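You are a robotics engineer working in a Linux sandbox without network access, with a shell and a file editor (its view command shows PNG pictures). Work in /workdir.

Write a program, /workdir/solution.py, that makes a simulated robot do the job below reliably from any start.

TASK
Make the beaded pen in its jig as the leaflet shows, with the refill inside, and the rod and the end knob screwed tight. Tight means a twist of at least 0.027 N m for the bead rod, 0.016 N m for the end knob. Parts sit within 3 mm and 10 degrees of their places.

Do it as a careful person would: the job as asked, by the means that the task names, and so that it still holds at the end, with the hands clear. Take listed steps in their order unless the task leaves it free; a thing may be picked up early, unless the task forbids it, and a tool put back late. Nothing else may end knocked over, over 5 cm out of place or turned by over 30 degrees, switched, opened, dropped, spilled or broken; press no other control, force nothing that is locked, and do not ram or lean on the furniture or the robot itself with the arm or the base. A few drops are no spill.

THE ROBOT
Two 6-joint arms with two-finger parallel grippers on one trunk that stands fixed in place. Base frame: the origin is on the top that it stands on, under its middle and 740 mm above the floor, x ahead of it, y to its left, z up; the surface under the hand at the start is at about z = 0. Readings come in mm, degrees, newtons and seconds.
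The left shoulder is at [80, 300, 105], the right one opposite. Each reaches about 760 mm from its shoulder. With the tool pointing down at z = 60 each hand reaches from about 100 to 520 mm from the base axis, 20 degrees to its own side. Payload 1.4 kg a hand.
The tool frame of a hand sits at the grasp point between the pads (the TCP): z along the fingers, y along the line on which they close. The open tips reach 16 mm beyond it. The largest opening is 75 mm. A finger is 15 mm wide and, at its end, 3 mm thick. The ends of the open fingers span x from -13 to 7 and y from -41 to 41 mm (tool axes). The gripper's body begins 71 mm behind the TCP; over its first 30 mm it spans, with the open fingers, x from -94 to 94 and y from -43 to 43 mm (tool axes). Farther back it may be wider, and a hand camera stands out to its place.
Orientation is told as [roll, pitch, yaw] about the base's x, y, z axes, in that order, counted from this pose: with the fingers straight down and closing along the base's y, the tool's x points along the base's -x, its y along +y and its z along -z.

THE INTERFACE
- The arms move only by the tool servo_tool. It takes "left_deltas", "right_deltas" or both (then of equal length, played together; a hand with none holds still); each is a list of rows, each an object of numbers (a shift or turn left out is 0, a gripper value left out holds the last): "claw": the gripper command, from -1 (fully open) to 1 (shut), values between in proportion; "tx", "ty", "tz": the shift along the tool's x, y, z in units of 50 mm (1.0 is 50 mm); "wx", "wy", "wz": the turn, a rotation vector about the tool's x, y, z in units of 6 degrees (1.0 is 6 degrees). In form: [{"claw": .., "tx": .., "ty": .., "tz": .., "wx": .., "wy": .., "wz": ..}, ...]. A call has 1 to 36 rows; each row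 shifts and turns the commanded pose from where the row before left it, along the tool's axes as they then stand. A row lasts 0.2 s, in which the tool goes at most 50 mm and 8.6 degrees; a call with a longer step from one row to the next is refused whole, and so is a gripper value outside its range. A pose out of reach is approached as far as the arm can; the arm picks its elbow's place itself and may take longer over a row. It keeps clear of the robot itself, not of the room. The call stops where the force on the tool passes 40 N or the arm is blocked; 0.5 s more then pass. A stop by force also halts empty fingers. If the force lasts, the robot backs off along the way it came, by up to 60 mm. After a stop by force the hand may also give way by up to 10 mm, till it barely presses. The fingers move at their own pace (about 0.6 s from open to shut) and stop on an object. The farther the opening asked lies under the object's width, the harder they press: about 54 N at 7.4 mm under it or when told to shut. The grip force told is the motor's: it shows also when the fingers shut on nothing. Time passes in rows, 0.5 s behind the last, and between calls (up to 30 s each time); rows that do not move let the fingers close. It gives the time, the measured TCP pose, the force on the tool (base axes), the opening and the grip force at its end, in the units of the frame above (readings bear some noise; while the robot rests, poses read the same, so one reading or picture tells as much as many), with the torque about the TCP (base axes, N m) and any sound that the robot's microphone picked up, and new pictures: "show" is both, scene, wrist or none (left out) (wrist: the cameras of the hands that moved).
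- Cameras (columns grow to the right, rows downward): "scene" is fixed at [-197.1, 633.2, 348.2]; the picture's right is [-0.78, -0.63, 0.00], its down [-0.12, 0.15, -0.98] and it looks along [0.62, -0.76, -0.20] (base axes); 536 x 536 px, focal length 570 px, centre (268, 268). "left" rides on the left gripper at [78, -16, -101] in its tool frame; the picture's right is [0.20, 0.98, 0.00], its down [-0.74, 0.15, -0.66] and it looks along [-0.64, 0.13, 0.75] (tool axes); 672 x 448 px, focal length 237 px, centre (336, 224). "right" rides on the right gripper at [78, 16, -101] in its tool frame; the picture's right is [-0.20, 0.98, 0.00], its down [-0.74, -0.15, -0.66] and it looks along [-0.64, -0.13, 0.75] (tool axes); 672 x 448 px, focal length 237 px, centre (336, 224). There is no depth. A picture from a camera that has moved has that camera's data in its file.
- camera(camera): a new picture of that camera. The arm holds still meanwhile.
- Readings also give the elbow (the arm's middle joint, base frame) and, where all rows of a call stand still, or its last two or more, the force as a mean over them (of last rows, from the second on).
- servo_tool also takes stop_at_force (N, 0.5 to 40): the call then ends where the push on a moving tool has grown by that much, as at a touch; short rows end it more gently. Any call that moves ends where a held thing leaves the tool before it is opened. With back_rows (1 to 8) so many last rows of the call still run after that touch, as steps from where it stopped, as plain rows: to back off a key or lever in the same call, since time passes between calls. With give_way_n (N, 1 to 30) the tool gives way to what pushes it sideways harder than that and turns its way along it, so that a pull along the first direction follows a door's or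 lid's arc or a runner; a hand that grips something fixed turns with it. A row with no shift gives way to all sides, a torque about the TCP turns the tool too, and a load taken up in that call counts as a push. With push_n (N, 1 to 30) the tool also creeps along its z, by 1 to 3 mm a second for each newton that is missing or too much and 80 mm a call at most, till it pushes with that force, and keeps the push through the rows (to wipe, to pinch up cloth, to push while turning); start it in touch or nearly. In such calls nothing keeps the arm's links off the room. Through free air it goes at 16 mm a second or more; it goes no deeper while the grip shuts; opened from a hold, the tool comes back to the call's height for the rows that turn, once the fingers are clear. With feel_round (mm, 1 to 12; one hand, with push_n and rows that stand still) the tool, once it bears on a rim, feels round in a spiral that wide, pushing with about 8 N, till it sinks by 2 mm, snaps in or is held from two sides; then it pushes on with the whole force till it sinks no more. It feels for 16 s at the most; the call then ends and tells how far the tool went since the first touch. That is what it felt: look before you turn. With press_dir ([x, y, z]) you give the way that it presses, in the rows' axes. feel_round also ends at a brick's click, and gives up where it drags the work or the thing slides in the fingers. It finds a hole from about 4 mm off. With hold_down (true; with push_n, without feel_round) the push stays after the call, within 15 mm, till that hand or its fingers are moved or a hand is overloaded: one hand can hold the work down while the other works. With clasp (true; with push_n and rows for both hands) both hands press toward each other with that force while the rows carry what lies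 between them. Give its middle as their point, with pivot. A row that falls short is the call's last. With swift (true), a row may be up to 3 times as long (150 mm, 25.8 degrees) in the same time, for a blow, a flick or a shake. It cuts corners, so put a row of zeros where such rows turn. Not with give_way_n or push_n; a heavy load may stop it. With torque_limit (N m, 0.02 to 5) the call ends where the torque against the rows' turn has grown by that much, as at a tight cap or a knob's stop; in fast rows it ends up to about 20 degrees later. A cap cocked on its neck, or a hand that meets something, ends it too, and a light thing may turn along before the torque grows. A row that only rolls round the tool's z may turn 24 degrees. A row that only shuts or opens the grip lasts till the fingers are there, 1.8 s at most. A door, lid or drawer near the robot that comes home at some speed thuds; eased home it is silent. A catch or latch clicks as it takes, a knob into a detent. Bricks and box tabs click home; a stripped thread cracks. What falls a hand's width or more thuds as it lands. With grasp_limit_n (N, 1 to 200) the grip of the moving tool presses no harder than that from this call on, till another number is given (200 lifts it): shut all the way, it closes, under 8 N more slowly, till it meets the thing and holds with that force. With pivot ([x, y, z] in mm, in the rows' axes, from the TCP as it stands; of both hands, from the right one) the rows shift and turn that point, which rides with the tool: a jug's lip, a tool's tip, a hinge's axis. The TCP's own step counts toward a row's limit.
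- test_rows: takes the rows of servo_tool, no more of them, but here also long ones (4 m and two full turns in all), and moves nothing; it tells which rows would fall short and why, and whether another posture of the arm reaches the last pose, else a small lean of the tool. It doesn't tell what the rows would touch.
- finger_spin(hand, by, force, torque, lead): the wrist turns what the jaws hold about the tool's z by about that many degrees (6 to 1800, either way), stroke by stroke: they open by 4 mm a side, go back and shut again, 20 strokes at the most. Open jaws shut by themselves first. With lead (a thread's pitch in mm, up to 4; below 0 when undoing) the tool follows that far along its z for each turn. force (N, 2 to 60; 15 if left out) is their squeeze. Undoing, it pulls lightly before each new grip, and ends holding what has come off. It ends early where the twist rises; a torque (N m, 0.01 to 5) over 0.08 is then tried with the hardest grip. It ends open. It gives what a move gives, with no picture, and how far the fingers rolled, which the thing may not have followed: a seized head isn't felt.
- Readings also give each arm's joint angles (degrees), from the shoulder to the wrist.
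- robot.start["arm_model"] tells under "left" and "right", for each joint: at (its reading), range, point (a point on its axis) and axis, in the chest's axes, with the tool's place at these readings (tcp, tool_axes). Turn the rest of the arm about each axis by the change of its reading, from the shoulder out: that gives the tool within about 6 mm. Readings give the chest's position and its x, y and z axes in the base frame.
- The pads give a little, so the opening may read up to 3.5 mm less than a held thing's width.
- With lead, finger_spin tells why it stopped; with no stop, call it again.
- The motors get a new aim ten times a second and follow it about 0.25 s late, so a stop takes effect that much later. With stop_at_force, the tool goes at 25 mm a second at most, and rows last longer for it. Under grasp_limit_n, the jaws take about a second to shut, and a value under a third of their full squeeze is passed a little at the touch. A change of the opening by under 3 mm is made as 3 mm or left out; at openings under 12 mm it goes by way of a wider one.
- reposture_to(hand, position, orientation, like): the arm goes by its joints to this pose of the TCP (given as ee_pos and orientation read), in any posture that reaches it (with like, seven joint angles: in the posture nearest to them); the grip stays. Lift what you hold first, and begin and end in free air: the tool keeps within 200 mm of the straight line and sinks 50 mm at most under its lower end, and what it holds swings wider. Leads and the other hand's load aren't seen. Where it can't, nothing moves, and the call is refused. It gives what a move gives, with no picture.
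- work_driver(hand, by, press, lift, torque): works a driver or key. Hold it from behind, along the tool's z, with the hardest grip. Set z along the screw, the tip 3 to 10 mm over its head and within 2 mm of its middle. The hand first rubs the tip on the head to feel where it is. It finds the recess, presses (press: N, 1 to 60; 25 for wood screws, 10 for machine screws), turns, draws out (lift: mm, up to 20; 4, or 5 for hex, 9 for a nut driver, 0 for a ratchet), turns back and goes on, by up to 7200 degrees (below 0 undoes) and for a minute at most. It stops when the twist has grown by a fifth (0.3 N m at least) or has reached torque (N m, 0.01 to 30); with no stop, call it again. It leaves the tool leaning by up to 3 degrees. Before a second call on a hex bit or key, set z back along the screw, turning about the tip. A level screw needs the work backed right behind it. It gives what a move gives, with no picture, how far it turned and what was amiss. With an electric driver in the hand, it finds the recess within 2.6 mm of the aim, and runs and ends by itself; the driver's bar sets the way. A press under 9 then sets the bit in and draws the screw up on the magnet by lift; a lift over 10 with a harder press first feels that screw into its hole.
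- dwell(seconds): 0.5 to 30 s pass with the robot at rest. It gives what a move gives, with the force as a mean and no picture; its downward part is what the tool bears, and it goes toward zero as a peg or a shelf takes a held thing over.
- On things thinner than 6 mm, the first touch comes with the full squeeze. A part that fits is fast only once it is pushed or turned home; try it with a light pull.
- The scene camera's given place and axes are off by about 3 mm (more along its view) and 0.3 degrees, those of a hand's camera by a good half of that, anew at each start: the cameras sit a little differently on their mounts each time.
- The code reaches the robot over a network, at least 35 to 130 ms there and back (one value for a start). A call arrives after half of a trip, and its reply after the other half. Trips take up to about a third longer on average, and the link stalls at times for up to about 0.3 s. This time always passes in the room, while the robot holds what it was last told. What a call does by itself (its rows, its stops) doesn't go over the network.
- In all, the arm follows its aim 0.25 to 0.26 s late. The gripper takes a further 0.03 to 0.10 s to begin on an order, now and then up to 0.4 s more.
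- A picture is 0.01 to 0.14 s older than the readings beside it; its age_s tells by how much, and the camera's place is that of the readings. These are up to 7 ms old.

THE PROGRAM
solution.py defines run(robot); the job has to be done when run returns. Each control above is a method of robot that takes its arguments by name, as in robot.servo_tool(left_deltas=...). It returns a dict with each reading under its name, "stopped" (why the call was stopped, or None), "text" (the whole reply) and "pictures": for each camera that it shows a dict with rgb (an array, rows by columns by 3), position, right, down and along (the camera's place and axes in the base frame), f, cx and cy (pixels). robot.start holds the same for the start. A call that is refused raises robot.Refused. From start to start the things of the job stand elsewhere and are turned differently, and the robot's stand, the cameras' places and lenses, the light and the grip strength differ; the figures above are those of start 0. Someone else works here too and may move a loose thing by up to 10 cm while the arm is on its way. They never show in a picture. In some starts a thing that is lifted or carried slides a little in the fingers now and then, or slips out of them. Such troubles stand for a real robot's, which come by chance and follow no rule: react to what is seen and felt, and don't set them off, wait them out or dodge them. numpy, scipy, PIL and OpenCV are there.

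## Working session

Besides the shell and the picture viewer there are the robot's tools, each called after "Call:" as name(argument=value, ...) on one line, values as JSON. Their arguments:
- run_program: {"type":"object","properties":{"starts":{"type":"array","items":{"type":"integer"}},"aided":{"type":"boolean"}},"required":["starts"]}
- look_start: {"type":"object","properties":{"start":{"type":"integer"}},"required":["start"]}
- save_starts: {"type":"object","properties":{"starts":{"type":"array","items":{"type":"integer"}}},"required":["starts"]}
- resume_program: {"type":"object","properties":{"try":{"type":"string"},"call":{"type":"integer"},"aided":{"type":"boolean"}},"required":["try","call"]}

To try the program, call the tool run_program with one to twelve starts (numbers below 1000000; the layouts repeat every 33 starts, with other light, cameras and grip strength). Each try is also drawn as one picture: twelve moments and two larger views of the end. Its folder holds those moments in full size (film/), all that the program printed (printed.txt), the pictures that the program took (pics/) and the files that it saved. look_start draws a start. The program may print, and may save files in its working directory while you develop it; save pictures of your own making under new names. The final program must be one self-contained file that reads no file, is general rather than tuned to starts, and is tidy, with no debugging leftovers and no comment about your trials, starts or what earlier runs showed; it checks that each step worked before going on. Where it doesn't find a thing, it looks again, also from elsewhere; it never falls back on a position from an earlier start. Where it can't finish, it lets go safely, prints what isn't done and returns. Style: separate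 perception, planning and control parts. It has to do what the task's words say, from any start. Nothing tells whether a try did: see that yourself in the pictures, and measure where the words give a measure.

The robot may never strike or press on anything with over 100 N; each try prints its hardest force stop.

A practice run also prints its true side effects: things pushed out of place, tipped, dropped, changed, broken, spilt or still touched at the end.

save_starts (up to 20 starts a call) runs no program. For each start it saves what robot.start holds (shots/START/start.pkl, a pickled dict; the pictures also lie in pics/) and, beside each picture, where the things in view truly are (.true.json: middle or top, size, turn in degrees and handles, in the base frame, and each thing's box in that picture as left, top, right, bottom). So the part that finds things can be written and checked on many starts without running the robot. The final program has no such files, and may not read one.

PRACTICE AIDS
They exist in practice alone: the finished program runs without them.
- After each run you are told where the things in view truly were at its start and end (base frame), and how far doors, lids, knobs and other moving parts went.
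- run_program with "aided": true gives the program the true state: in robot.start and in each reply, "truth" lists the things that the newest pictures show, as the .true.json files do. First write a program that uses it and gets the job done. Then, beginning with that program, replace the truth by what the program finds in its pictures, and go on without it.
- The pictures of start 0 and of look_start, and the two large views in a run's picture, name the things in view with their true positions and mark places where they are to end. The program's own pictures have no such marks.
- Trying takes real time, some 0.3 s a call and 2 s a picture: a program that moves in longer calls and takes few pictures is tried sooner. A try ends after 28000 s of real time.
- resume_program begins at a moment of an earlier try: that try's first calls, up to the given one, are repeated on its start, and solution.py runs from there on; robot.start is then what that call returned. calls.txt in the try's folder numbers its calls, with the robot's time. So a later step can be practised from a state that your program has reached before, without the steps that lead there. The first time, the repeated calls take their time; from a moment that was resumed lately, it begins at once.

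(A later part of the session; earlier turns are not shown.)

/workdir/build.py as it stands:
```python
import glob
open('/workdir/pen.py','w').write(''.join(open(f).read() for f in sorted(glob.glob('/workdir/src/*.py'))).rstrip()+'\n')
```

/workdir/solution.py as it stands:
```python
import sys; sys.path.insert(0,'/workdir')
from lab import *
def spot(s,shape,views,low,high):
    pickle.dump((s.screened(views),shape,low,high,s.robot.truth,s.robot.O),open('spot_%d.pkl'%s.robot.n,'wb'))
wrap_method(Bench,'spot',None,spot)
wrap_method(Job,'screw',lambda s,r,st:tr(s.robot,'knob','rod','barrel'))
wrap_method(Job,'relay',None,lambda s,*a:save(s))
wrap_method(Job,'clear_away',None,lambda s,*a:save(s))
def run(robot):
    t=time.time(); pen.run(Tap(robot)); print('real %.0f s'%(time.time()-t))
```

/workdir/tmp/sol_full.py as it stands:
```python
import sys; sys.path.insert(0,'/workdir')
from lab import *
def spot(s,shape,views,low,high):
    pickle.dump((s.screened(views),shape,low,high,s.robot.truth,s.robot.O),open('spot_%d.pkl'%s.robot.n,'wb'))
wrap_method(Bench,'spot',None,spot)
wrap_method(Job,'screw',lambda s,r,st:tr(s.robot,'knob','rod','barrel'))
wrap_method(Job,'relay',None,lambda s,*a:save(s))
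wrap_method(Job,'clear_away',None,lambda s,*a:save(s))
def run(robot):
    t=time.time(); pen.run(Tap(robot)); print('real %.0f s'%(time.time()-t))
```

```bash
cd /workdir && cat src/55_grasps.py && cat lab.py && cat tmp/s.sh
```

```text
# ======================================================================================
# Planning: grasps, holds and viewpoints
# ======================================================================================

GRIP_SPOT = np.array([1.5, 0.0, 11.0])  # the place between the pads at which parts are held
TIP_ROUNDING = 0.6  # the fingers' corners are round, so they stop short of the model's by this much
WIDE_OPEN, NEARLY_SHUT = 75.0, 14.0
HOVER = 50.0  # how far back a hand stands before it closes in on a part
ENTRY_GAP = 2.5  # how far above the pen a part is lined up


@dataclass
class Seat:
    """Where a part's origin comes down: it starts at entry and may drop the last of the way to end."""
    entry: np.ndarray
    end: np.ndarray
    drop: float = 0.0
    axis: np.ndarray = field(default_factory=UP.copy)


@dataclass
class Hold:
    """How a hand presents its load at a seat, and how far short of the end it has to let go."""
    score: float
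    azimuth: float
    short: float


@dataclass
class Grasp:
    """How a hand takes a part: the pose and opening at the part, and the part's pose in the hand."""
    score: float
    arm: object
    tool: np.ndarray
    opening: float
    load: Part


def presenting(load, point, azimuths, axis=UP):
    """Tool poses that stand a held part at a point along an axis, with the hand turned to some azimuths."""
    upright = swing(FINGERS_DOWN @ load.axis, UP) @ FINGERS_DOWN
    rotations = swing(UP, axis) @ turn(np.multiply.outer(azimuths, UP)) @ upright
    return frame(rotations, point - rotations @ load.place)


def lean_of(tools):
    return np.degrees(np.arccos(np.clip(-tools[..., 2, 2], -1, 1)))


def hold_options(arm, loads, seat):
    """For each load and each of some azimuths: how well the arm can reach a seat, or minus infinity."""
    offsets = np.arange(-105, 106, 15)
    azimuths = arm.outward(seat.end) + offsets
    tools = np.array([presenting(load, seat.entry, azimuths, seat.axis) for load in loads])
    joints, reached = arm.solve(tools, 3.0)
    spare = np.where(reached, arm.chain.spare(joints), -np.inf).reshape(tools.shape[:2])
    askew = np.abs(wrap(azimuth_of(-tools[..., :3, 0] + tools[..., :3, 2]) - arm.outward(seat.end)))
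    return azimuths, 0.2 * np.minimum(spare, 10) - 0.02 * askew - 0.05 * np.abs(lean_of(tools) - 24)


def plan_hold(scene, arm, load, seat, ignore=None):
    """The best way for an arm to bring its load down on a seat and draw back from it, or None."""
    azimuths, (scores,) = hold_options(arm, [load], seat)
    length = np.linalg.norm(seat.entry - seat.end)
    shorts = np.linspace(length, 0, int(length / 1.5) + 2)
    rooms = [Room(scene, arm, load.shape.width + gap, ignore=ignore, alone=True) for gap in (0, 7)]
    best = None
    for index in np.argsort(-scores)[:min(5, np.isfinite(scores).sum())]:
        if best and best.score > scores[index]:
            break
        bottom = presenting(load, seat.end, azimuths[index], seat.axis)
        joints, good = arm.solve(shifted(bottom, np.outer(shorts / length, seat.entry - seat.end)))
        for fine, floor, coarse in (room.gaps(joints) for room in rooms):
            good &= (fine > 0.3) & (floor > 0) & (coarse > 5)
        short = shorts[np.cumprod(good).sum() - 1]
        score = scores[index] - 0.04 * short
        if good[0] and short <= seat.drop and (best is None or score > best.score):
            best = Hold(score, azimuths[index], short)
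    return best


def grasp_pose(point, azimuth, lean):
    """The tool pose that holds a point of a part: as deep between the pads as what it lies on allows."""
    to_fingertip = np.array([np.clip(lean / 10, -4, 2.5), 0, 3.5])
    for share in np.linspace(0, 1, 8):
        tool = tool_pose(point, azimuth, lean, GRIP_SPOT + share * to_fingertip)
        clearance = to_world(tool, FINGER_PIECES[0])[:, 2].min() - surface_under(point) + TIP_ROUNDING
        if clearance > 0:
            break
    return shifted(tool, UP * max(0.0, -clearance))


def grasp_options(scene, arm, part):
    """The grasps with which an arm can come at a part, shut on it and lift it."""
    outward = arm.outward(part.place)
    azimuths, heights = outward + np.arange(-105, 106, 15), [part.shape.grip]
    if abs(part.axis[2]) < 0.99:
        azimuths, heights = np.r_[azimuths, azimuth_of(part.axis) + np.array([0, 180])], part.shape.grips
    across = np.abs(np.array([heading(azimuth + 90) for azimuth in azimuths]) @ part.axis)
    choices = grid_of(azimuths[across < (0.5 if part.shape.is_ball else 0.09)], np.arange(-30, 46, 5), heights)
    tools = np.array([grasp_pose(part.at(height), azimuth, lean) for azimuth, lean, height in choices])
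    stages = np.array([tools, shifted(tools, -HOVER * tools[:, :3, 2]), shifted(tools, 40 * UP)])
    joints, reached = arm.solve(stages)
    keep = reached.reshape(3, -1).all(0)
    if not keep.any():
        return []
    joints, tools, choices = joints.reshape(3, -1, 6)[:, keep], tools[keep], choices[keep]
    ease = 0.1 * np.minimum(arm.chain.spare(joints).min(0), 10) - 0.01 * np.abs(wrap(choices[:, 0] - outward))
    ease -= 2 * np.abs(tools[:, :3, 1] @ part.axis) + 0.01 * np.linalg.norm(part.place - arm.foot)
    ease -= 0.04 * np.abs(choices[:, 2] - part.shape.grip)
    sights = np.c_[GRIP_SPOT + np.outer(np.arange(10, 60, 4), unit(arm.calibration.mount[:3, 3] - GRIP_SPOT)), np.zeros(13)]
    ease += 0.4 * np.minimum(ball_gaps(carried(tools, sights), Room(scene, arm, 0, ignore=part).things), 4)
    shut = np.array([Room(scene, arm, part.shape.width, ignore=part, alone=True).gaps(stage) for stage in joints[::2]])
    openings, scores = part.shape.width + np.array([12, 8, 5]), []
    for opening in openings:
        room = Room(scene, arm, opening, alone=True)
        fine, floor, coarse = np.concatenate([[room.gaps(stage) for stage in joints[:2]], shut]).min(0)
        score = ease + np.minimum(fine, 4) + 0.3 * np.minimum(coarse, 12) + 0.01 * opening
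        scores.append(np.where((fine > 0.8) & (floor > -TIP_ROUNDING - 0.1) & (coarse > 4), score, -np.inf))
    grasps = []
    for tool, score, opening in zip(tools, np.max(scores, 0), openings[np.argmax(scores, 0)]):
        load = part.moved(np.linalg.inv(tool))
        for sign in (1, -1) if part.shape.either_way_up else (1,):
            if np.isfinite(score) and (sign * load.axis[2] < 0.1 or not part.shape.either_way_up):
                grasps.append(Grasp(score, arm, tool, opening, replace(load, axis=sign * load.axis)))
    return grasps


def choose_grasp(scene, part, grasps, seat):
    """Of some grasps of one arm, the best from which the part can be brought to a seat, or None."""
    if not grasps:
        return None
    keys = np.round([np.r_[80 * grasp.load.axis, grasp.load.place / 10] for grasp in grasps])
    _, first, kinds = np.unique(keys, axis=0, return_index=True, return_inverse=True)
    reach = hold_options(grasps[0].arm, [grasps[index].load for index in first], seat)[1].max(1)
    scores = np.array([grasp.score for grasp in grasps]) + reach[kinds.ravel()]
    best, tried = None, set()
    for index in np.argsort(-scores)[:np.isfinite(scores).sum()]:
        grasp, kind = grasps[index], kinds.ravel()[index]
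        if len(tried) > 12 or best and best.score > scores[index]:
            break
        hold = None if kind in tried else plan_hold(scene, grasp.arm, grasp.load, seat, part)
        tried.add(kind)
        if hold and (best is None or grasp.score + hold.score > best.score):
            best = replace(grasp, score=grasp.score + hold.score)
    return best


def pen_seat(step):
    """The seat of a step on the pen; what is not screwed on may slide down the last of the way."""
    end, drop = (step.loose_height, 1.5) if step.thread else (step.height + 1, 40.0)
    return Seat((step.top + ENTRY_GAP - step.shape.foot) * UP, end * UP, drop)


def table_seats(scene, arm, shape, tilts, ignore=None):
    """Seats on bare table for a part at each of some tilts, at places that lie handy for an arm."""
    spots = grid_of(np.arange(-160, 81, 20), np.arange(-340, 341, 20), [0])
    things = np.vstack([FIXTURES] + [part.balls() for part in scene.things() if part is not ignore])
    gaps = ball_gaps(np.pad(spots, ((0, 0), (0, 1)))[:, None], things) * (surface_under(spots) == 0)
    spots = spots[gaps >= min(30 + shape.height / 2, 0.8 * gaps.max())]
    own, other = (np.linalg.norm((spots - foot)[:, :2], axis=1) for foot in (arm.foot, arm.other.foot))
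    for tilt in tilts:
        for azimuth in (0, 180, 90, 270) if tilt else (0,):
            for reach in (290, 230):
                spot = spots[np.argmin(np.abs(own - reach) + 0.3 * other)]
                axis = turn(tilt * heading(arm.outward(spot) + azimuth + 90)) @ UP
                end = resting(shape, spot - (shape.foot + shape.height / 2) * axis, axis, 0.0)
                yield Seat(end.place + 30 * UP, end.place, 3.0, axis)


def plan_pick(scene, arms, part, seat):
    """The best grasp from which a part can go straight to a seat, or None."""
    grasps = [choose_grasp(scene, part, grasp_options(scene, arm, part), seat) for arm in arms]
    return max(filter(None, grasps), key=lambda grasp: grasp.score, default=None)


def plan_relay(scene, arms, part, seat):
    """A grasp and a seat on the table from which a part that lies awkwardly can go on to its seat, or None."""
    options = [(arm, grasp_options(scene, arm, part)) for arm in arms]
    others = replace(scene, parts=[thing for thing in scene.parts if thing is not part])
    for tilt in part.shape.tilts:
        for arm, grasps in options:
            for stop in table_seats(scene, arm, part.shape, [tilt], part):
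                grasp = choose_grasp(scene, part, grasps, stop)
                if grasp and plan_pick(others, arms, settled(Part(part.shape, stop.end, stop.axis)), seat):
                    return grasp, stop
    return None


def settled(part):
    """A part as it comes to rest when it is let go: a little tilt rights itself."""
    return resting(part.shape, part.place, UP) if angle_between(part.axis, UP) < 45 else part


def viewpoints(arm, place, distances, leans, pixels):
    """Motor angles from which a place shows at one of some spots of the picture, counted in focal lengths.

    Also tells the camera's places, and its distances from the place along its axis.
    """
    azimuth, lean, distance, index = grid_of(arm.outward(place) + np.arange(-75, 76, 15), leans, distances,
                                             range(len(pixels))).T
    sights = unit(np.pad(pixels, ((0, 0), (0, 1)), constant_values=1))[index.astype(int)] * distance[:, None]
    rotations = turn(np.outer(azimuth, UP)) @ turn(np.outer(lean, [0, -1, 0])) @ FINGERS_DOWN
    tools = frame(rotations, place - np.einsum("nab,nb->na", rotations, to_world(arm.calibration.mount, sights)))
    joints, reached = arm.solve(tools, 3.0)
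    return joints[reached], (tools[reached] @ arm.calibration.mount)[:, :3, 3], sights[reached, 2]


def plan_look(scene, arm, place, earlier):
    """A score and motor angles (or None) for a close look at a place on the table, from another side than before."""
    joints, eyes, _ = viewpoints(arm, place, (170, 210, 260), (-20, -10, 0, 10, 20), [(0, -0.3), (0, -0.65)])
    if not len(joints):
        return -np.inf, None
    rays = unit(eyes - place)
    news = np.min([np.linalg.norm(rays - unit(eye - place), axis=1) for eye in earlier] + [np.full(len(rays), 0.8)], 0)
    score = news - np.linalg.norm(eyes - place, axis=1) / 300 + 0.3 * rays[:, 2]
    score[Room(scene, arm, WIDE_OPEN, alone=True).gap(joints) < 20] = -np.inf
    return score.max(), joints[score.argmax()] if np.isfinite(score.max()) else None


def plan_overview(scene, arm, place, azimuth, lean):
    """Motor angles for a pose of the survey, raised as far as the pen calls for, or None."""
    for rise in (0, 30, 60):
        joints = arm.posed(np.add(place, rise * UP), azimuth, lean + rise / 5)
        if arm.chain.spare(joints) > 2 and Room(scene, arm, WIDE_OPEN).gap(joints)[0] > 20:
            return joints
    return None


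def plan_watch(scene, arm, holder, way):
    """Motor angles from which an arm sees the other one's load well, and is out of the way it will take.

    It looks past its shut fingers, with the side of the picture, which lets it stand close by.
    """
    load = holder.load.moved(holder.tool)
    place = load.at(load.shape.foot)
    joints, eyes, depths = viewpoints(arm, place, (170, 200, 230, 270), (15, 25, 35, 45),
                                      grid_of((-1.05, -0.7, 0.7, 1.05), (-0.3, 0.1)))
    if not len(joints):
        return None
    rim = to_world(holder.load.pose, load.shape.points[load.shape.points[:, 2] < load.shape.foot + 20][::5])
    lines = rim[:, None] + unit(to_local(holder.tool, eyes)[:, None] - rim)[:, :, None] * np.arange(3, 90, 6)[:, None]
    beside = np.abs(lines) * [0, 1, 0] + lines * [1, 0, 1] - [0, holder.opening / 2, 0]
    seen = 1 - (np.min([solid.distance(beside) for solid in FINGER_SOLIDS], 0) < 1.5).any(-1).mean(-1)
    own = unit((to_world(holder.tool, holder.calibration.mount[:3, 3]) - place)[:2])
    rays = unit(eyes - place)
    crossing = np.abs(rays[:, 0] * own[1] - rays[:, 1] * own[0])
    score = np.minimum(seen, 0.6) * np.minimum(crossing, 0.85) / depths
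    score *= np.clip(rays[:, 2] / 0.4, 0, 1) ** 0.5  # from above, the plain table is the background
    room = Room(scene, arm, NEARLY_SHUT)
    room.robot = np.vstack([holder.balls(holder.solve(shifted(holder.tool, way))[0][0]), room.robot])
    score[room.gap(joints) < 12] = 0
    return joints[score.argmax()] if score.max() > 0 else None


def plan_side_look(scene, arm, place):
    """Motor angles for a close and nearly level look at a place on the pen, or None."""
    joints, eyes, depths = viewpoints(arm, place, (170, 200, 230, 270), (15, 25, 35, 45),
                                      grid_of((-1.05, -0.7, 0.7, 1.05), (-0.3, 0.1)))
    if not len(joints):
        return None
    score = (1 - np.abs(unit(eyes - place)[:, 2] - 0.25)) / depths * (Room(scene, arm, NEARLY_SHUT).gap(joints) > 15)
    return joints[score.argmax()] if score.max() > 0 else None


def plan_strokes(scene, arms, step):
    """The arm, and its poses along a clockwise arc about the pen, with which a part is best screwed on."""
    plans, offsets = [], np.arange(60, -61, -3)
    for arm in arms:
        room = Room(scene, arm, step.shape.width + 9, alone=True)
        for lean in (15, 25, 35, 45):
            grip = (step.loose_height + step.shape.grip) * UP
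            tools = np.array([tool_pose(grip, arm.outward(grip) + offset, lean, GRIP_SPOT) for offset in offsets])
            good = np.ones(len(tools), bool)
            for stage in (tools, [arm.stand_off(tool) for tool in tools]):
                joints, reached = arm.solve(stage, 3.0)
                good &= reached & (room.gaps(joints)[2] > 8)
            runs = [run[good[run]] for run in np.split(np.arange(len(good)), np.flatnonzero(~good))]
            run = max(runs, key=len)
            plans.append((len(run) - 0.2 * abs(lean - 25) - 0.01 * np.linalg.norm(arm.foot), arm, tools[run]))
    _, arm, tools = max(plans, key=lambda plan: plan[0])
    if len(tools) < 10:
        raise Trouble("no arm can turn the %s on the pen" % step.shape.name)
    return arm, tools
"""dev helpers around pen.py"""
import sys,os,pickle,time,glob; sys.path.insert(0,'/workdir')
import pen
from pen import *
np.set_printoptions(precision=2,suppress=True,linewidth=220)
SHAPES={s.name:s for s in (TEAL,PURPLE,PINK,YELLOW,OTHER,SPACER,KNOB,ROD,REFILL)}
def _shape(n): return SHAPES[n]
Shape.__reduce_ex__=lambda s,p:(_shape,(s.name,)) if SHAPES.get(s.name) is s else object.__reduce_ex__(s,p)
def _vget(v):
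    d=dict(v.__dict__); d['rgb']=v.rgb.astype(np.uint8); d['hidden']=np.packbits(v.hidden); return d
def _vset(v,d):
    v.__dict__.update(d); v.rgb=v.rgb.astype(np.float32); v.hidden=np.unpackbits(d['hidden']).reshape(v.rgb.shape[:2])
def _vcopy(v):
    w=View.__new__(View); w.__dict__.update(v.__dict__); return w
View.__getstate__=_vget; View.__setstate__=_vset; View.__copy__=_vcopy
T0=time.time(); LIMIT=[1000]
class Tap:
    """counts calls, keeps the truth"""
    def __init__(s,robot):
        s._r=robot; s.start=dict(robot.start); s.Refused=robot.Refused; s.n=0; s.truth=robot.start.get('truth'); s.last=robot.start; s.O=None
        rod=[t for t in things(s.truth) if t['name']=='bead rod']
        if rod: s.O=np.round((np.array(rod[0]['centre'])*[1,1,0]-[0,200,0])/10)*10
    def __getattr__(s,k):
        if k.startswith('_'): raise AttributeError(k)
        f=getattr(s._r,k)
        def g(**kw):
            if s.n>LIMIT[0]: raise SystemExit('call guard')
            r=f(**kw); s.n+=1
            if r.get('truth'): s.truth=r['truth']
            if k!='camera':
                s.last=r
                odd=[l for l in r['text'].split('\n') if not l.startswith(('t:','left_','right_','chest ','left joints allow','right joints allow'))]
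                if odd or r.get('stopped'): print('   [%d %s] %s %s'%(s.n,k,r.get('stopped'),' | '.join(odd)[:300]))
            return r
        return g
    def __getstate__(s): return {'n':s.n,'truth':s.truth,'O':s.O,'start0':{k:v for k,v in s.__dict__.get('start',{}).items() if k!='pictures'}}
    def __setstate__(s,d): s.__dict__.update(d)
def things(t):
    if isinstance(t,dict):
        if 'things' in t: return t['things']
        return [x for v in t.values() for x in things(v)]
    return list(t or [])
KEEP=[True]
_look=Arm.look
def look(s):
    T=s.tool; v=_look(s); v.side=s.side; v.load=s.load; v.other=(s.other.tool,s.other.opening,s.other.load); v.opening=s.opening; v.pen=s.scene.pen; v.base=s.scene.base; v.n=s.robot.n; v.truth=s.robot.truth; v.O=s.robot.O
    v.jump=pose_error(v.tool,T)
    if KEEP[0]:
        os.makedirs('views',exist_ok=True); pickle.dump(v,open('views/%03d_%s.pkl'%(s.robot.n,s.side[0]),'wb'))
    return v
Arm.look=look
def rundir(run): return glob.glob('/workdir/runs/%s*'%run)[0]
def load_view(p): return pickle.load(open(p,'rb'))
def views(run,pat=''): return [load_view(p) for p in sorted(glob.glob(rundir(run)+'/views/%s*.pkl'%pat))]
def rect(v,c,w,h,res=12,axis=UP,lines=5,label='',parts=()):
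    """picture on the plane through c that holds axis and faces the camera"""
    c=np.array(c,float); n=v.eye-c; u=unit(np.cross(axis,n))
    X,Z=np.meshgrid(np.arange(-w,w,1/res),np.arange(h,-h,-1/res))
    im=np.clip(v.sample(v.project(c+X[...,None]*u+Z[...,None]*axis))*1.3,0,255).astype(np.uint8).copy()
    nn=np.cross(u,axis)
    for part in parts:
        for pc in part.shape.pieces:
            P,px,_=outline(v,part,pc); r=v.ray(px); q=v.eye+r*(((c-v.eye)@nn)/(r@nn))[:,None]-c
            for a,o in zip(q,v.open_at(px)): cv2.circle(im,(int((a@u+w)*res),int((h-a@axis)*res)),0,(0,255,0) if o else (255,0,0),-1)
    if lines:
      for x in range(-(w//lines)*lines,w,lines): cv2.line(im,(int((x+w)*res),0),(int((x+w)*res),8 if x else 20),(0,255,255),1)
      for z in range(int(np.ceil((c[2]-h)/lines))*lines,int(c[2]+h),lines):
        y=int((h-(z-c[2]))*res); cv2.line(im,(0,y),(12,y),(0,255,255),1); cv2.putText(im,str(z),(14,y+4),0,0.4,(0,255,255),1)
    cv2.putText(im,label+' el%.0f'%(90-angle_between(n,UP)),(40,34),0,0.45,(255,255,255),1)
    return im
def tr(R,*names):
    print('   TRUE',' | '.join('%s %s y%d t%d'%(t['name'],(np.array(t['centre'])-R.O).astype(int),t['yaw'],t['tilt']) for t in things(R.truth) if any(n in t['name'] for n in names)))
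def save(job,*x):
    pickle.dump((job,)+x,open('state_%d.pkl'%job.robot.n,'wb')); print('state',job.robot.n)
def restore(robot,run,n):
    x=pickle.load(open(rundir(run)+'/state_%d.pkl'%n,'rb')); R=x[0].robot; R._r=robot
    if robot: R.start=robot.start; R.Refused=robot.Refused; R.last=robot.start
    return x
_send=Arm.send
VERB=[1.5]
def send(self,rows,**o):
    aim=self.aim; ok=_send(self,rows,**o); d=self.joints-aim
    if np.abs(d).max()>VERB[0]: print('   [%d] %s off aim'%(self.robot.n,self.side),d,'rows',len(rows),'F',self.reading[self.side+'_ft_force'])
    return ok
Arm.send=send
_settle=Arm.settle
def settle(s,*a,**k):
    n=s.robot.n; m=_settle(s,*a,**k); print('   settle x%d'%(s.robot.n-n),m); return m
Arm.settle=settle
_sight=Job.sight
def sight(s,arm):
    l0=arm.load; r=_sight(s,arm); l=arm.load.moved(arm.tool); f=l.at(l.shape.foot); p=s.on_pen(f[2])
    print('   [%d] sight inhand'%s.robot.n,arm.load.place-l0.place,'%.1fdeg'%angle_between(arm.load.axis,l0.axis),'foot',f,'off',(f-p)[:2],'pen tilt %.1f'%angle_between(s.pen_axis,UP),'' if r else 'NOPEN'); return r
Job.sight=sight
def wrap_method(cls,name,after=None,before=None):
    f=getattr(cls,name)
    def g(s,*a,**k):
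        if before: before(s,*a,**k)
        r=f(s,*a,**k)
        if after: after(s,r,*a,**k)
        return r
    setattr(cls,name,g)
def desc(p): return '%s %s%s'%(p.shape.name[:6],p.place.round(1),'' if p.axis[2]>.999 else ' t%.0f/%.0f'%(angle_between(p.axis,UP),azimuth_of(p.axis)))
TN={'teal bead':TEAL,'purple bead':PURPLE,'pink bead':PINK,'yellow bead':YELLOW,'white bead':OTHER,'orange bead':OTHER,'spacer bead':SPACER,'end knob':KNOB}
def compare(job,T):
    R=job.robot
    if R.O is None: return
    out=[]; ps=[p for p in job.scene.parts if p.shape not in(ROD,REFILL)]
    for t in T:
        if t['name'] not in TN: continue
        c=np.array(t['centre'])-R.O; p=min(ps,key=lambda p:np.linalg.norm(p.place-c),default=None)
        if p is None or np.linalg.norm(p.place-c)>6: out.append('MISSED %s %s'%(t['name'],c)); continue
        ps.remove(p); a=angle_between(p.axis,UP); da=min(abs(a-t['tilt']),abs(180-a-t['tilt']) if p.shape.either_way_up else 999)
        if p.shape is not TN[t['name']] or np.linalg.norm(p.place-c)>2.2 or da>8: out.append('OFF %s %s t%d as %s'%(t['name'],c,t['tilt'],desc(p)))
    print('survey',out,'extra',[desc(p) for p in ps])
SEEN={}
def all_truth(s,v):
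    for t in things(s.robot.truth):
        if not any(k[0]==t['name'] and np.linalg.norm(np.subtract(k[1],t['centre']))<4 for k in SEEN): SEEN[t['name'],tuple(t['centre'])]=t
wrap_method(Arm,'snap',all_truth)
def _cal(s,r,arm):
    print('screws',arm.side,[v.screws for v in ALL[-1]],'mounts',len(arm.mounts),np.std(arm.mounts,0) if arm.mounts else '')
    pickle.dump((ALL[-1],arm.calibration),open('survey_%s.pkl'%arm.side,'wb'))
ALL=[]
wrap_method(Calibration,'begin',None,lambda s,v:ALL.append(v))
wrap_method(Bench,'calibrate',_cal)
wrap_method(Bench,'survey',lambda s,r:(compare(s,list(SEEN.values())),save(s)))
wrap_method(Job,'pick',lambda s,a,g,p:print('   grip %.1f %.0fN'%(a.opening,a.reading[a.side+'_grip_force']),a.load.place),lambda s,g,p:print('[%d] PICK'%s.robot.n,desc(p),g.arm.side,'%.1f lean %.0f open %.0f'%(g.score,lean_of(g.tool),g.opening)))
wrap_method(Job,'height_on_pen',lambda s,h,st,v:print('   [%d] height'%s.robot.n,h and round(h-st.height,2)))
wrap_method(Bench,'note',None,lambda s,ps:s.robot.n>36 and print('   [%d] note'%s.robot.n,[desc(p) for p in ps]))
for n in('search','examine','put_down','recover','relay','screw'):
    wrap_method(Job,n,None,lambda s,*a,n=n:print('[%d] %s'%(s.robot.n,n.upper())))
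#!/bin/bash
# short digest of runs
for d in /workdir/runs/$1*; do echo "== $d"; grep -v "^   settle\|sight inhand\|^   grip\|off aim\|^state\|RECOVER" $d/printed.txt | cut -c1-170 | awk '/ height /{printf " h%s", $3; next} /PICK/{printf "\n%s",$0; next} {printf "\n%s",$0}'; echo; done
```

```bash
cd /workdir && python3 build.py && cmp solution.py tmp/sol_full.py && echo same
```

```text
same
```

Call:
run_program(starts=[0], aided=true)

```text
start 0: the program ran to its end; ended at 1062 s after 617 calls; force stops 0; side effects: none; picture: runs/032_start0/film.png
truly, at the start (base frame, mm): ink refill middle [339.0, 205.0, 39.0], turned -90.0 degrees; teal bead middle [204.0, -53.0, 7.0], turned -156.0 degrees; spacer bead middle [295.0, -115.0, 20.0], turned -90.0 degrees; pink bead middle [136.0, -107.0, 10.0], turned -52.0 degrees; spacer bead middle [364.0, -126.0, 11.0], turned -93.0 degrees; yellow bead middle [405.0, 123.0, 7.0], turned -144.0 degrees; purple bead middle [442.0, 156.0, 7.0], turned -169.0 degrees; bead rod middle [340.0, 250.0, 58.0], turned -90.0 degrees; end knob middle [437.0, 244.0, 7.0], turned -122.0 degrees; white bead middle [385.0, -205.0, 24.0], turned -90.0 degrees; orange bead middle [340.0, -160.0, 24.0], turned -90.0 degrees; leaflet middle [583.0, -58.0, 133.0], turned -96.0 degrees
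truly, at the end (base frame, mm): teal bead middle [340.0, 50.0, 97.0], turned -155.0 degrees; spacer bead middle [340.0, 50.0, 151.0], turned -83.0 degrees; pink bead middle [340.0, 50.0, 119.0], turned 9.0 degrees; spacer bead middle [340.0, 50.0, 107.0], turned -57.0 degrees; yellow bead middle [340.0, 50.0, 141.0], turned -159.0 degrees; spacer bead middle [340.0, 50.0, 131.0], turned -21.0 degrees; purple bead middle [340.0, 50.0, 160.0], turned 162.0 degrees; bead rod middle [340.0, 50.0, 124.0], turned -123.0 degrees; end knob middle [340.0, 50.0, 175.0], turned -161.0 degrees; white bead middle [385.0, -205.0, 24.0], turned -90.0 degrees; orange bead middle [340.0, -160.0, 24.0], turned -90.0 degrees; pen barrel middle [340.0, 50.0, 44.0], turned -97.0 degrees
.01] pen tilt 1.3 
   settle x5 [ 0.21 -0.45  0.56]
   [379] sight inhand [ 0.02 -0.03  0.01] 0.0deg foot [  2.91   1.51 175.91] off [-0.51  0.8 ] pen tilt 1.3 
   [382] sight inhand [ 0.17 -0.02 -0.19] 0.0deg foot [  4.47   0.92 167.15] off [0.82 0.37] pen tilt 1.5 
   [387] height -0.19
[387] PICK spacer [ -44.9 -165.1   19.9] right 7.1 lean 25 open 24
   settle x1 [-0.12 -0.38 -0.44]
   grip 10.8 21N [ 0.95  0.51 10.38]
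   [402] sight inhand [-0.55  0.    0.74] 2.0deg foot [  1.57  -1.09 185.9 ] off [-0.89 -2.38] pen tilt 1.0 
   settle x6 [ 0.58  0.81 -0.38]
   [411] sight inhand [ 0.37 -0.07 -0.68] 0.1deg foot [  0.67   0.12 177.43] off [-1.77 -0.8 ] pen tilt 1.0 
   settle x3 [-0.63  0.04 -0.05]
   [416] sight inhand [-0.08  0.03  0.12] 0.1deg foot [  2.73   0.58 176.4 ] off [ 0.31 -0.8 ] pen tilt 1.1 
   [419] sight inhand [ 0.04  0.04 -0.05] 0.4deg foot [  3.38   1.3  167.87] off [0.64 0.92] pen tilt 1.1 
   [424] height -0.17
[424] PICK purple [102.3 105.9   7.6] left 8.3 lean 25 open 28
   settle x3 [-0.2   0.31 -0.28]
   grip 14.0 11N [ 0.29 -0.13 11.79]
   [441] sight inhand [-1.62  0.1   0.99] 0.0deg foot [  1.48  -0.49 186.52] off [-1.4  -1.39] pen tilt 1.1 
   settle x2 [-0.29 -0.17 -0.5 ]
   [446] sight inhand [ 0.03  0.1  -0.03] 0.0deg foot [  2.67   1.68 177.21] off [-0.03  1.07] pen tilt 1.0 
   settle x3 [-0.02 -0.02  0.82]
   [451] sight inhand [ 0.1  -0.13 -0.01] 0.0deg foot [  1.91   0.96 175.62] off [-0.81  0.37] pen tilt 1.1 
   [454] sight inhand [-0.21  0.07  0.25] 0.0deg foot [  2.96   0.63 169.05] off [ 0.39 -0.04] pen tilt 1.1 
   [459] height -0.63
[459] PICK end kn [ 97.6 193.8   6.8] left 8.5 lean 25 open 24
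   settle x3 [ 0.32 -0.52  0.89]
   grip 11.4 12N [ 1.52 -0.08 11.96]
   [476] sight inhand [-0.06  0.42  0.01] 4.1deg foot [  3.02   0.51 186.89] off [-0.59  1.24] pen tilt 1.3 
   settle x0 [ 0.08  0.36 -0.22]
   [479] sight inhand [-0.25  0.11  0.59] 1.3deg foot [  3.56  -0.58 176.54] off [ 0.32 -0.11] pen tilt 1.2 
   settle x2 [-0.07 -0.16 -0.38]
   [483] sight inhand [ 0.1  -0.04 -0.1 ] 1.3deg foot [  2.54  -0.17 176.67] off [-0.64  0.3 ] pen tilt 1.2 
   [486] sight inhand [ 0.5  -0.02 -0.3 ] 4.1deg foot [  2.54  -0.97 171.77] off [ 0.39 -0.64] pen tilt 0.9 
   [491] height 3.16
[491] SCREW
   [494] height 3.46
   [581] height 0.42
   [616] height 0.35
   TRUE bead rod [  0   0 124] y-123 t0 | end knob [  0   0 175] y-161 t0 | pen barrel [ 0  0 44] y-97 t0
state 616
[616] RECOVER
The pen is complete.
real 1677 s
```

View /workdir/runs/032_start0/film.png

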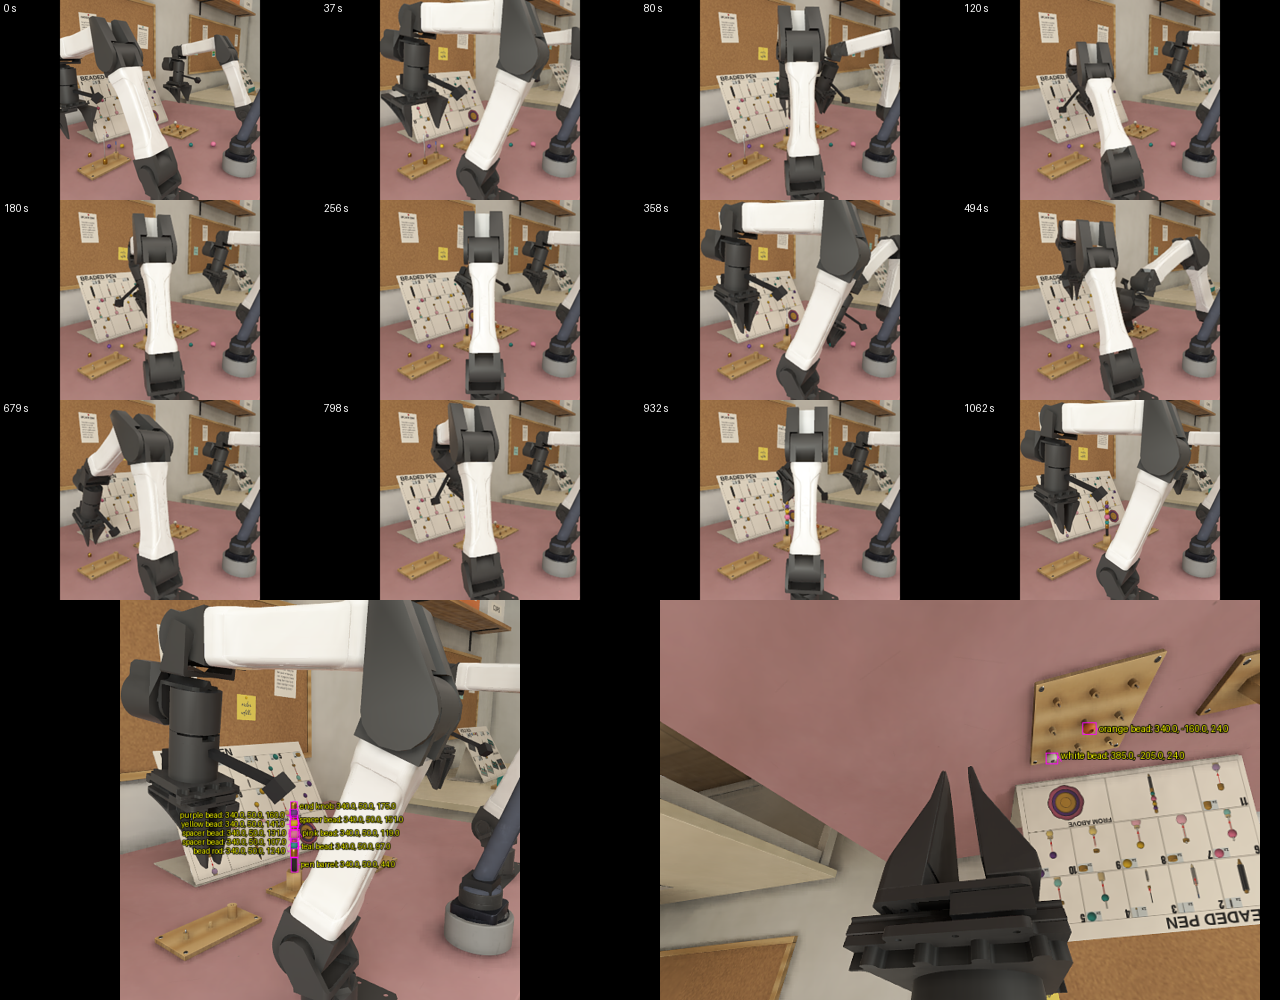

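```bash
cd /workdir && bash tmp/s.sh 032 && uptime && df -h /workdir | tail -1 && du -sh runs
```

```text
== /workdir/runs/032_start0

screws left [8, 3, 7, 7, 9, 3, 7] mounts 6 [0.2  0.08 0.16]
screws right [8, 3, 7, 8, 6, 2, 3] mounts 4 [0.07 0.04 0.11]
survey [] extra []
[32] PICK refill [  0. 155.   8.] left 9.1 lean 25 open 15 h-0.43
[64] PICK bead r [  0. 200.   8.] left 9.4 lean 25 open 15 h2.43
[93] SCREW h1.63 h-0.66 h-0.6
   TRUE bead rod [  0   0 124] y-123 t0 | end knob [ 97 194   7] y-122 t0 | pen barrel [ 0  0 44] y-97 t0
[178] PICK teal b [-135.8 -103.     7.6] right 9.3 lean 30 open 28 h-0.51
[209] PICK spacer [  24.2 -176.4   11. ] right 8.7 lean 25 open 24 h0.18
[262] EXAMINE
   [269] note ['pink b [-204.3 -156.8    9.9] t53/-92']
[269] PICK pink b [-204.3 -156.8    9.9] t53/-92 right 8.4 lean 0 open 33 h-0.11
[305] PICK spacer [ -32.  -216.8   10.7] right 8.0 lean 30 open 24 h-0.13
[349] PICK yellow [65.2 73.1  7.8] left 8.5 lean 25 open 28 h-0.19
[387] PICK spacer [ -44.9 -165.1   19.9] right 7.1 lean 25 open 24 h-0.17
[424] PICK purple [102.3 105.9   7.6] left 8.3 lean 25 open 28 h-0.63
[459] PICK end kn [ 97.6 193.8   6.8] left 8.5 lean 25 open 24 h3.16
[491] SCREW h3.46 h0.42 h0.35
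   TRUE bead rod [  0   0 124] y-123 t0 | end knob [  0   0 175] y-161 t0 | pen barrel [ 0  0 44] y-97 t0
The pen is complete.
real 1677 s
 01:23:05 up 15:39,  0 users,  load average: 0.05, 0.03, 0.02
/dev/vda        252G  4.8G   77G   6% /
3.3G	runs
```

```bash
cd /workdir && free -m && rm -rf runs/031_*/views && cp -r src tmp/src_ctx6a
```

```text
               total        used        free      shared  buff/cache   available
Mem:            3984         338        3527          13         352        3645
Swap:              0           0           0
```

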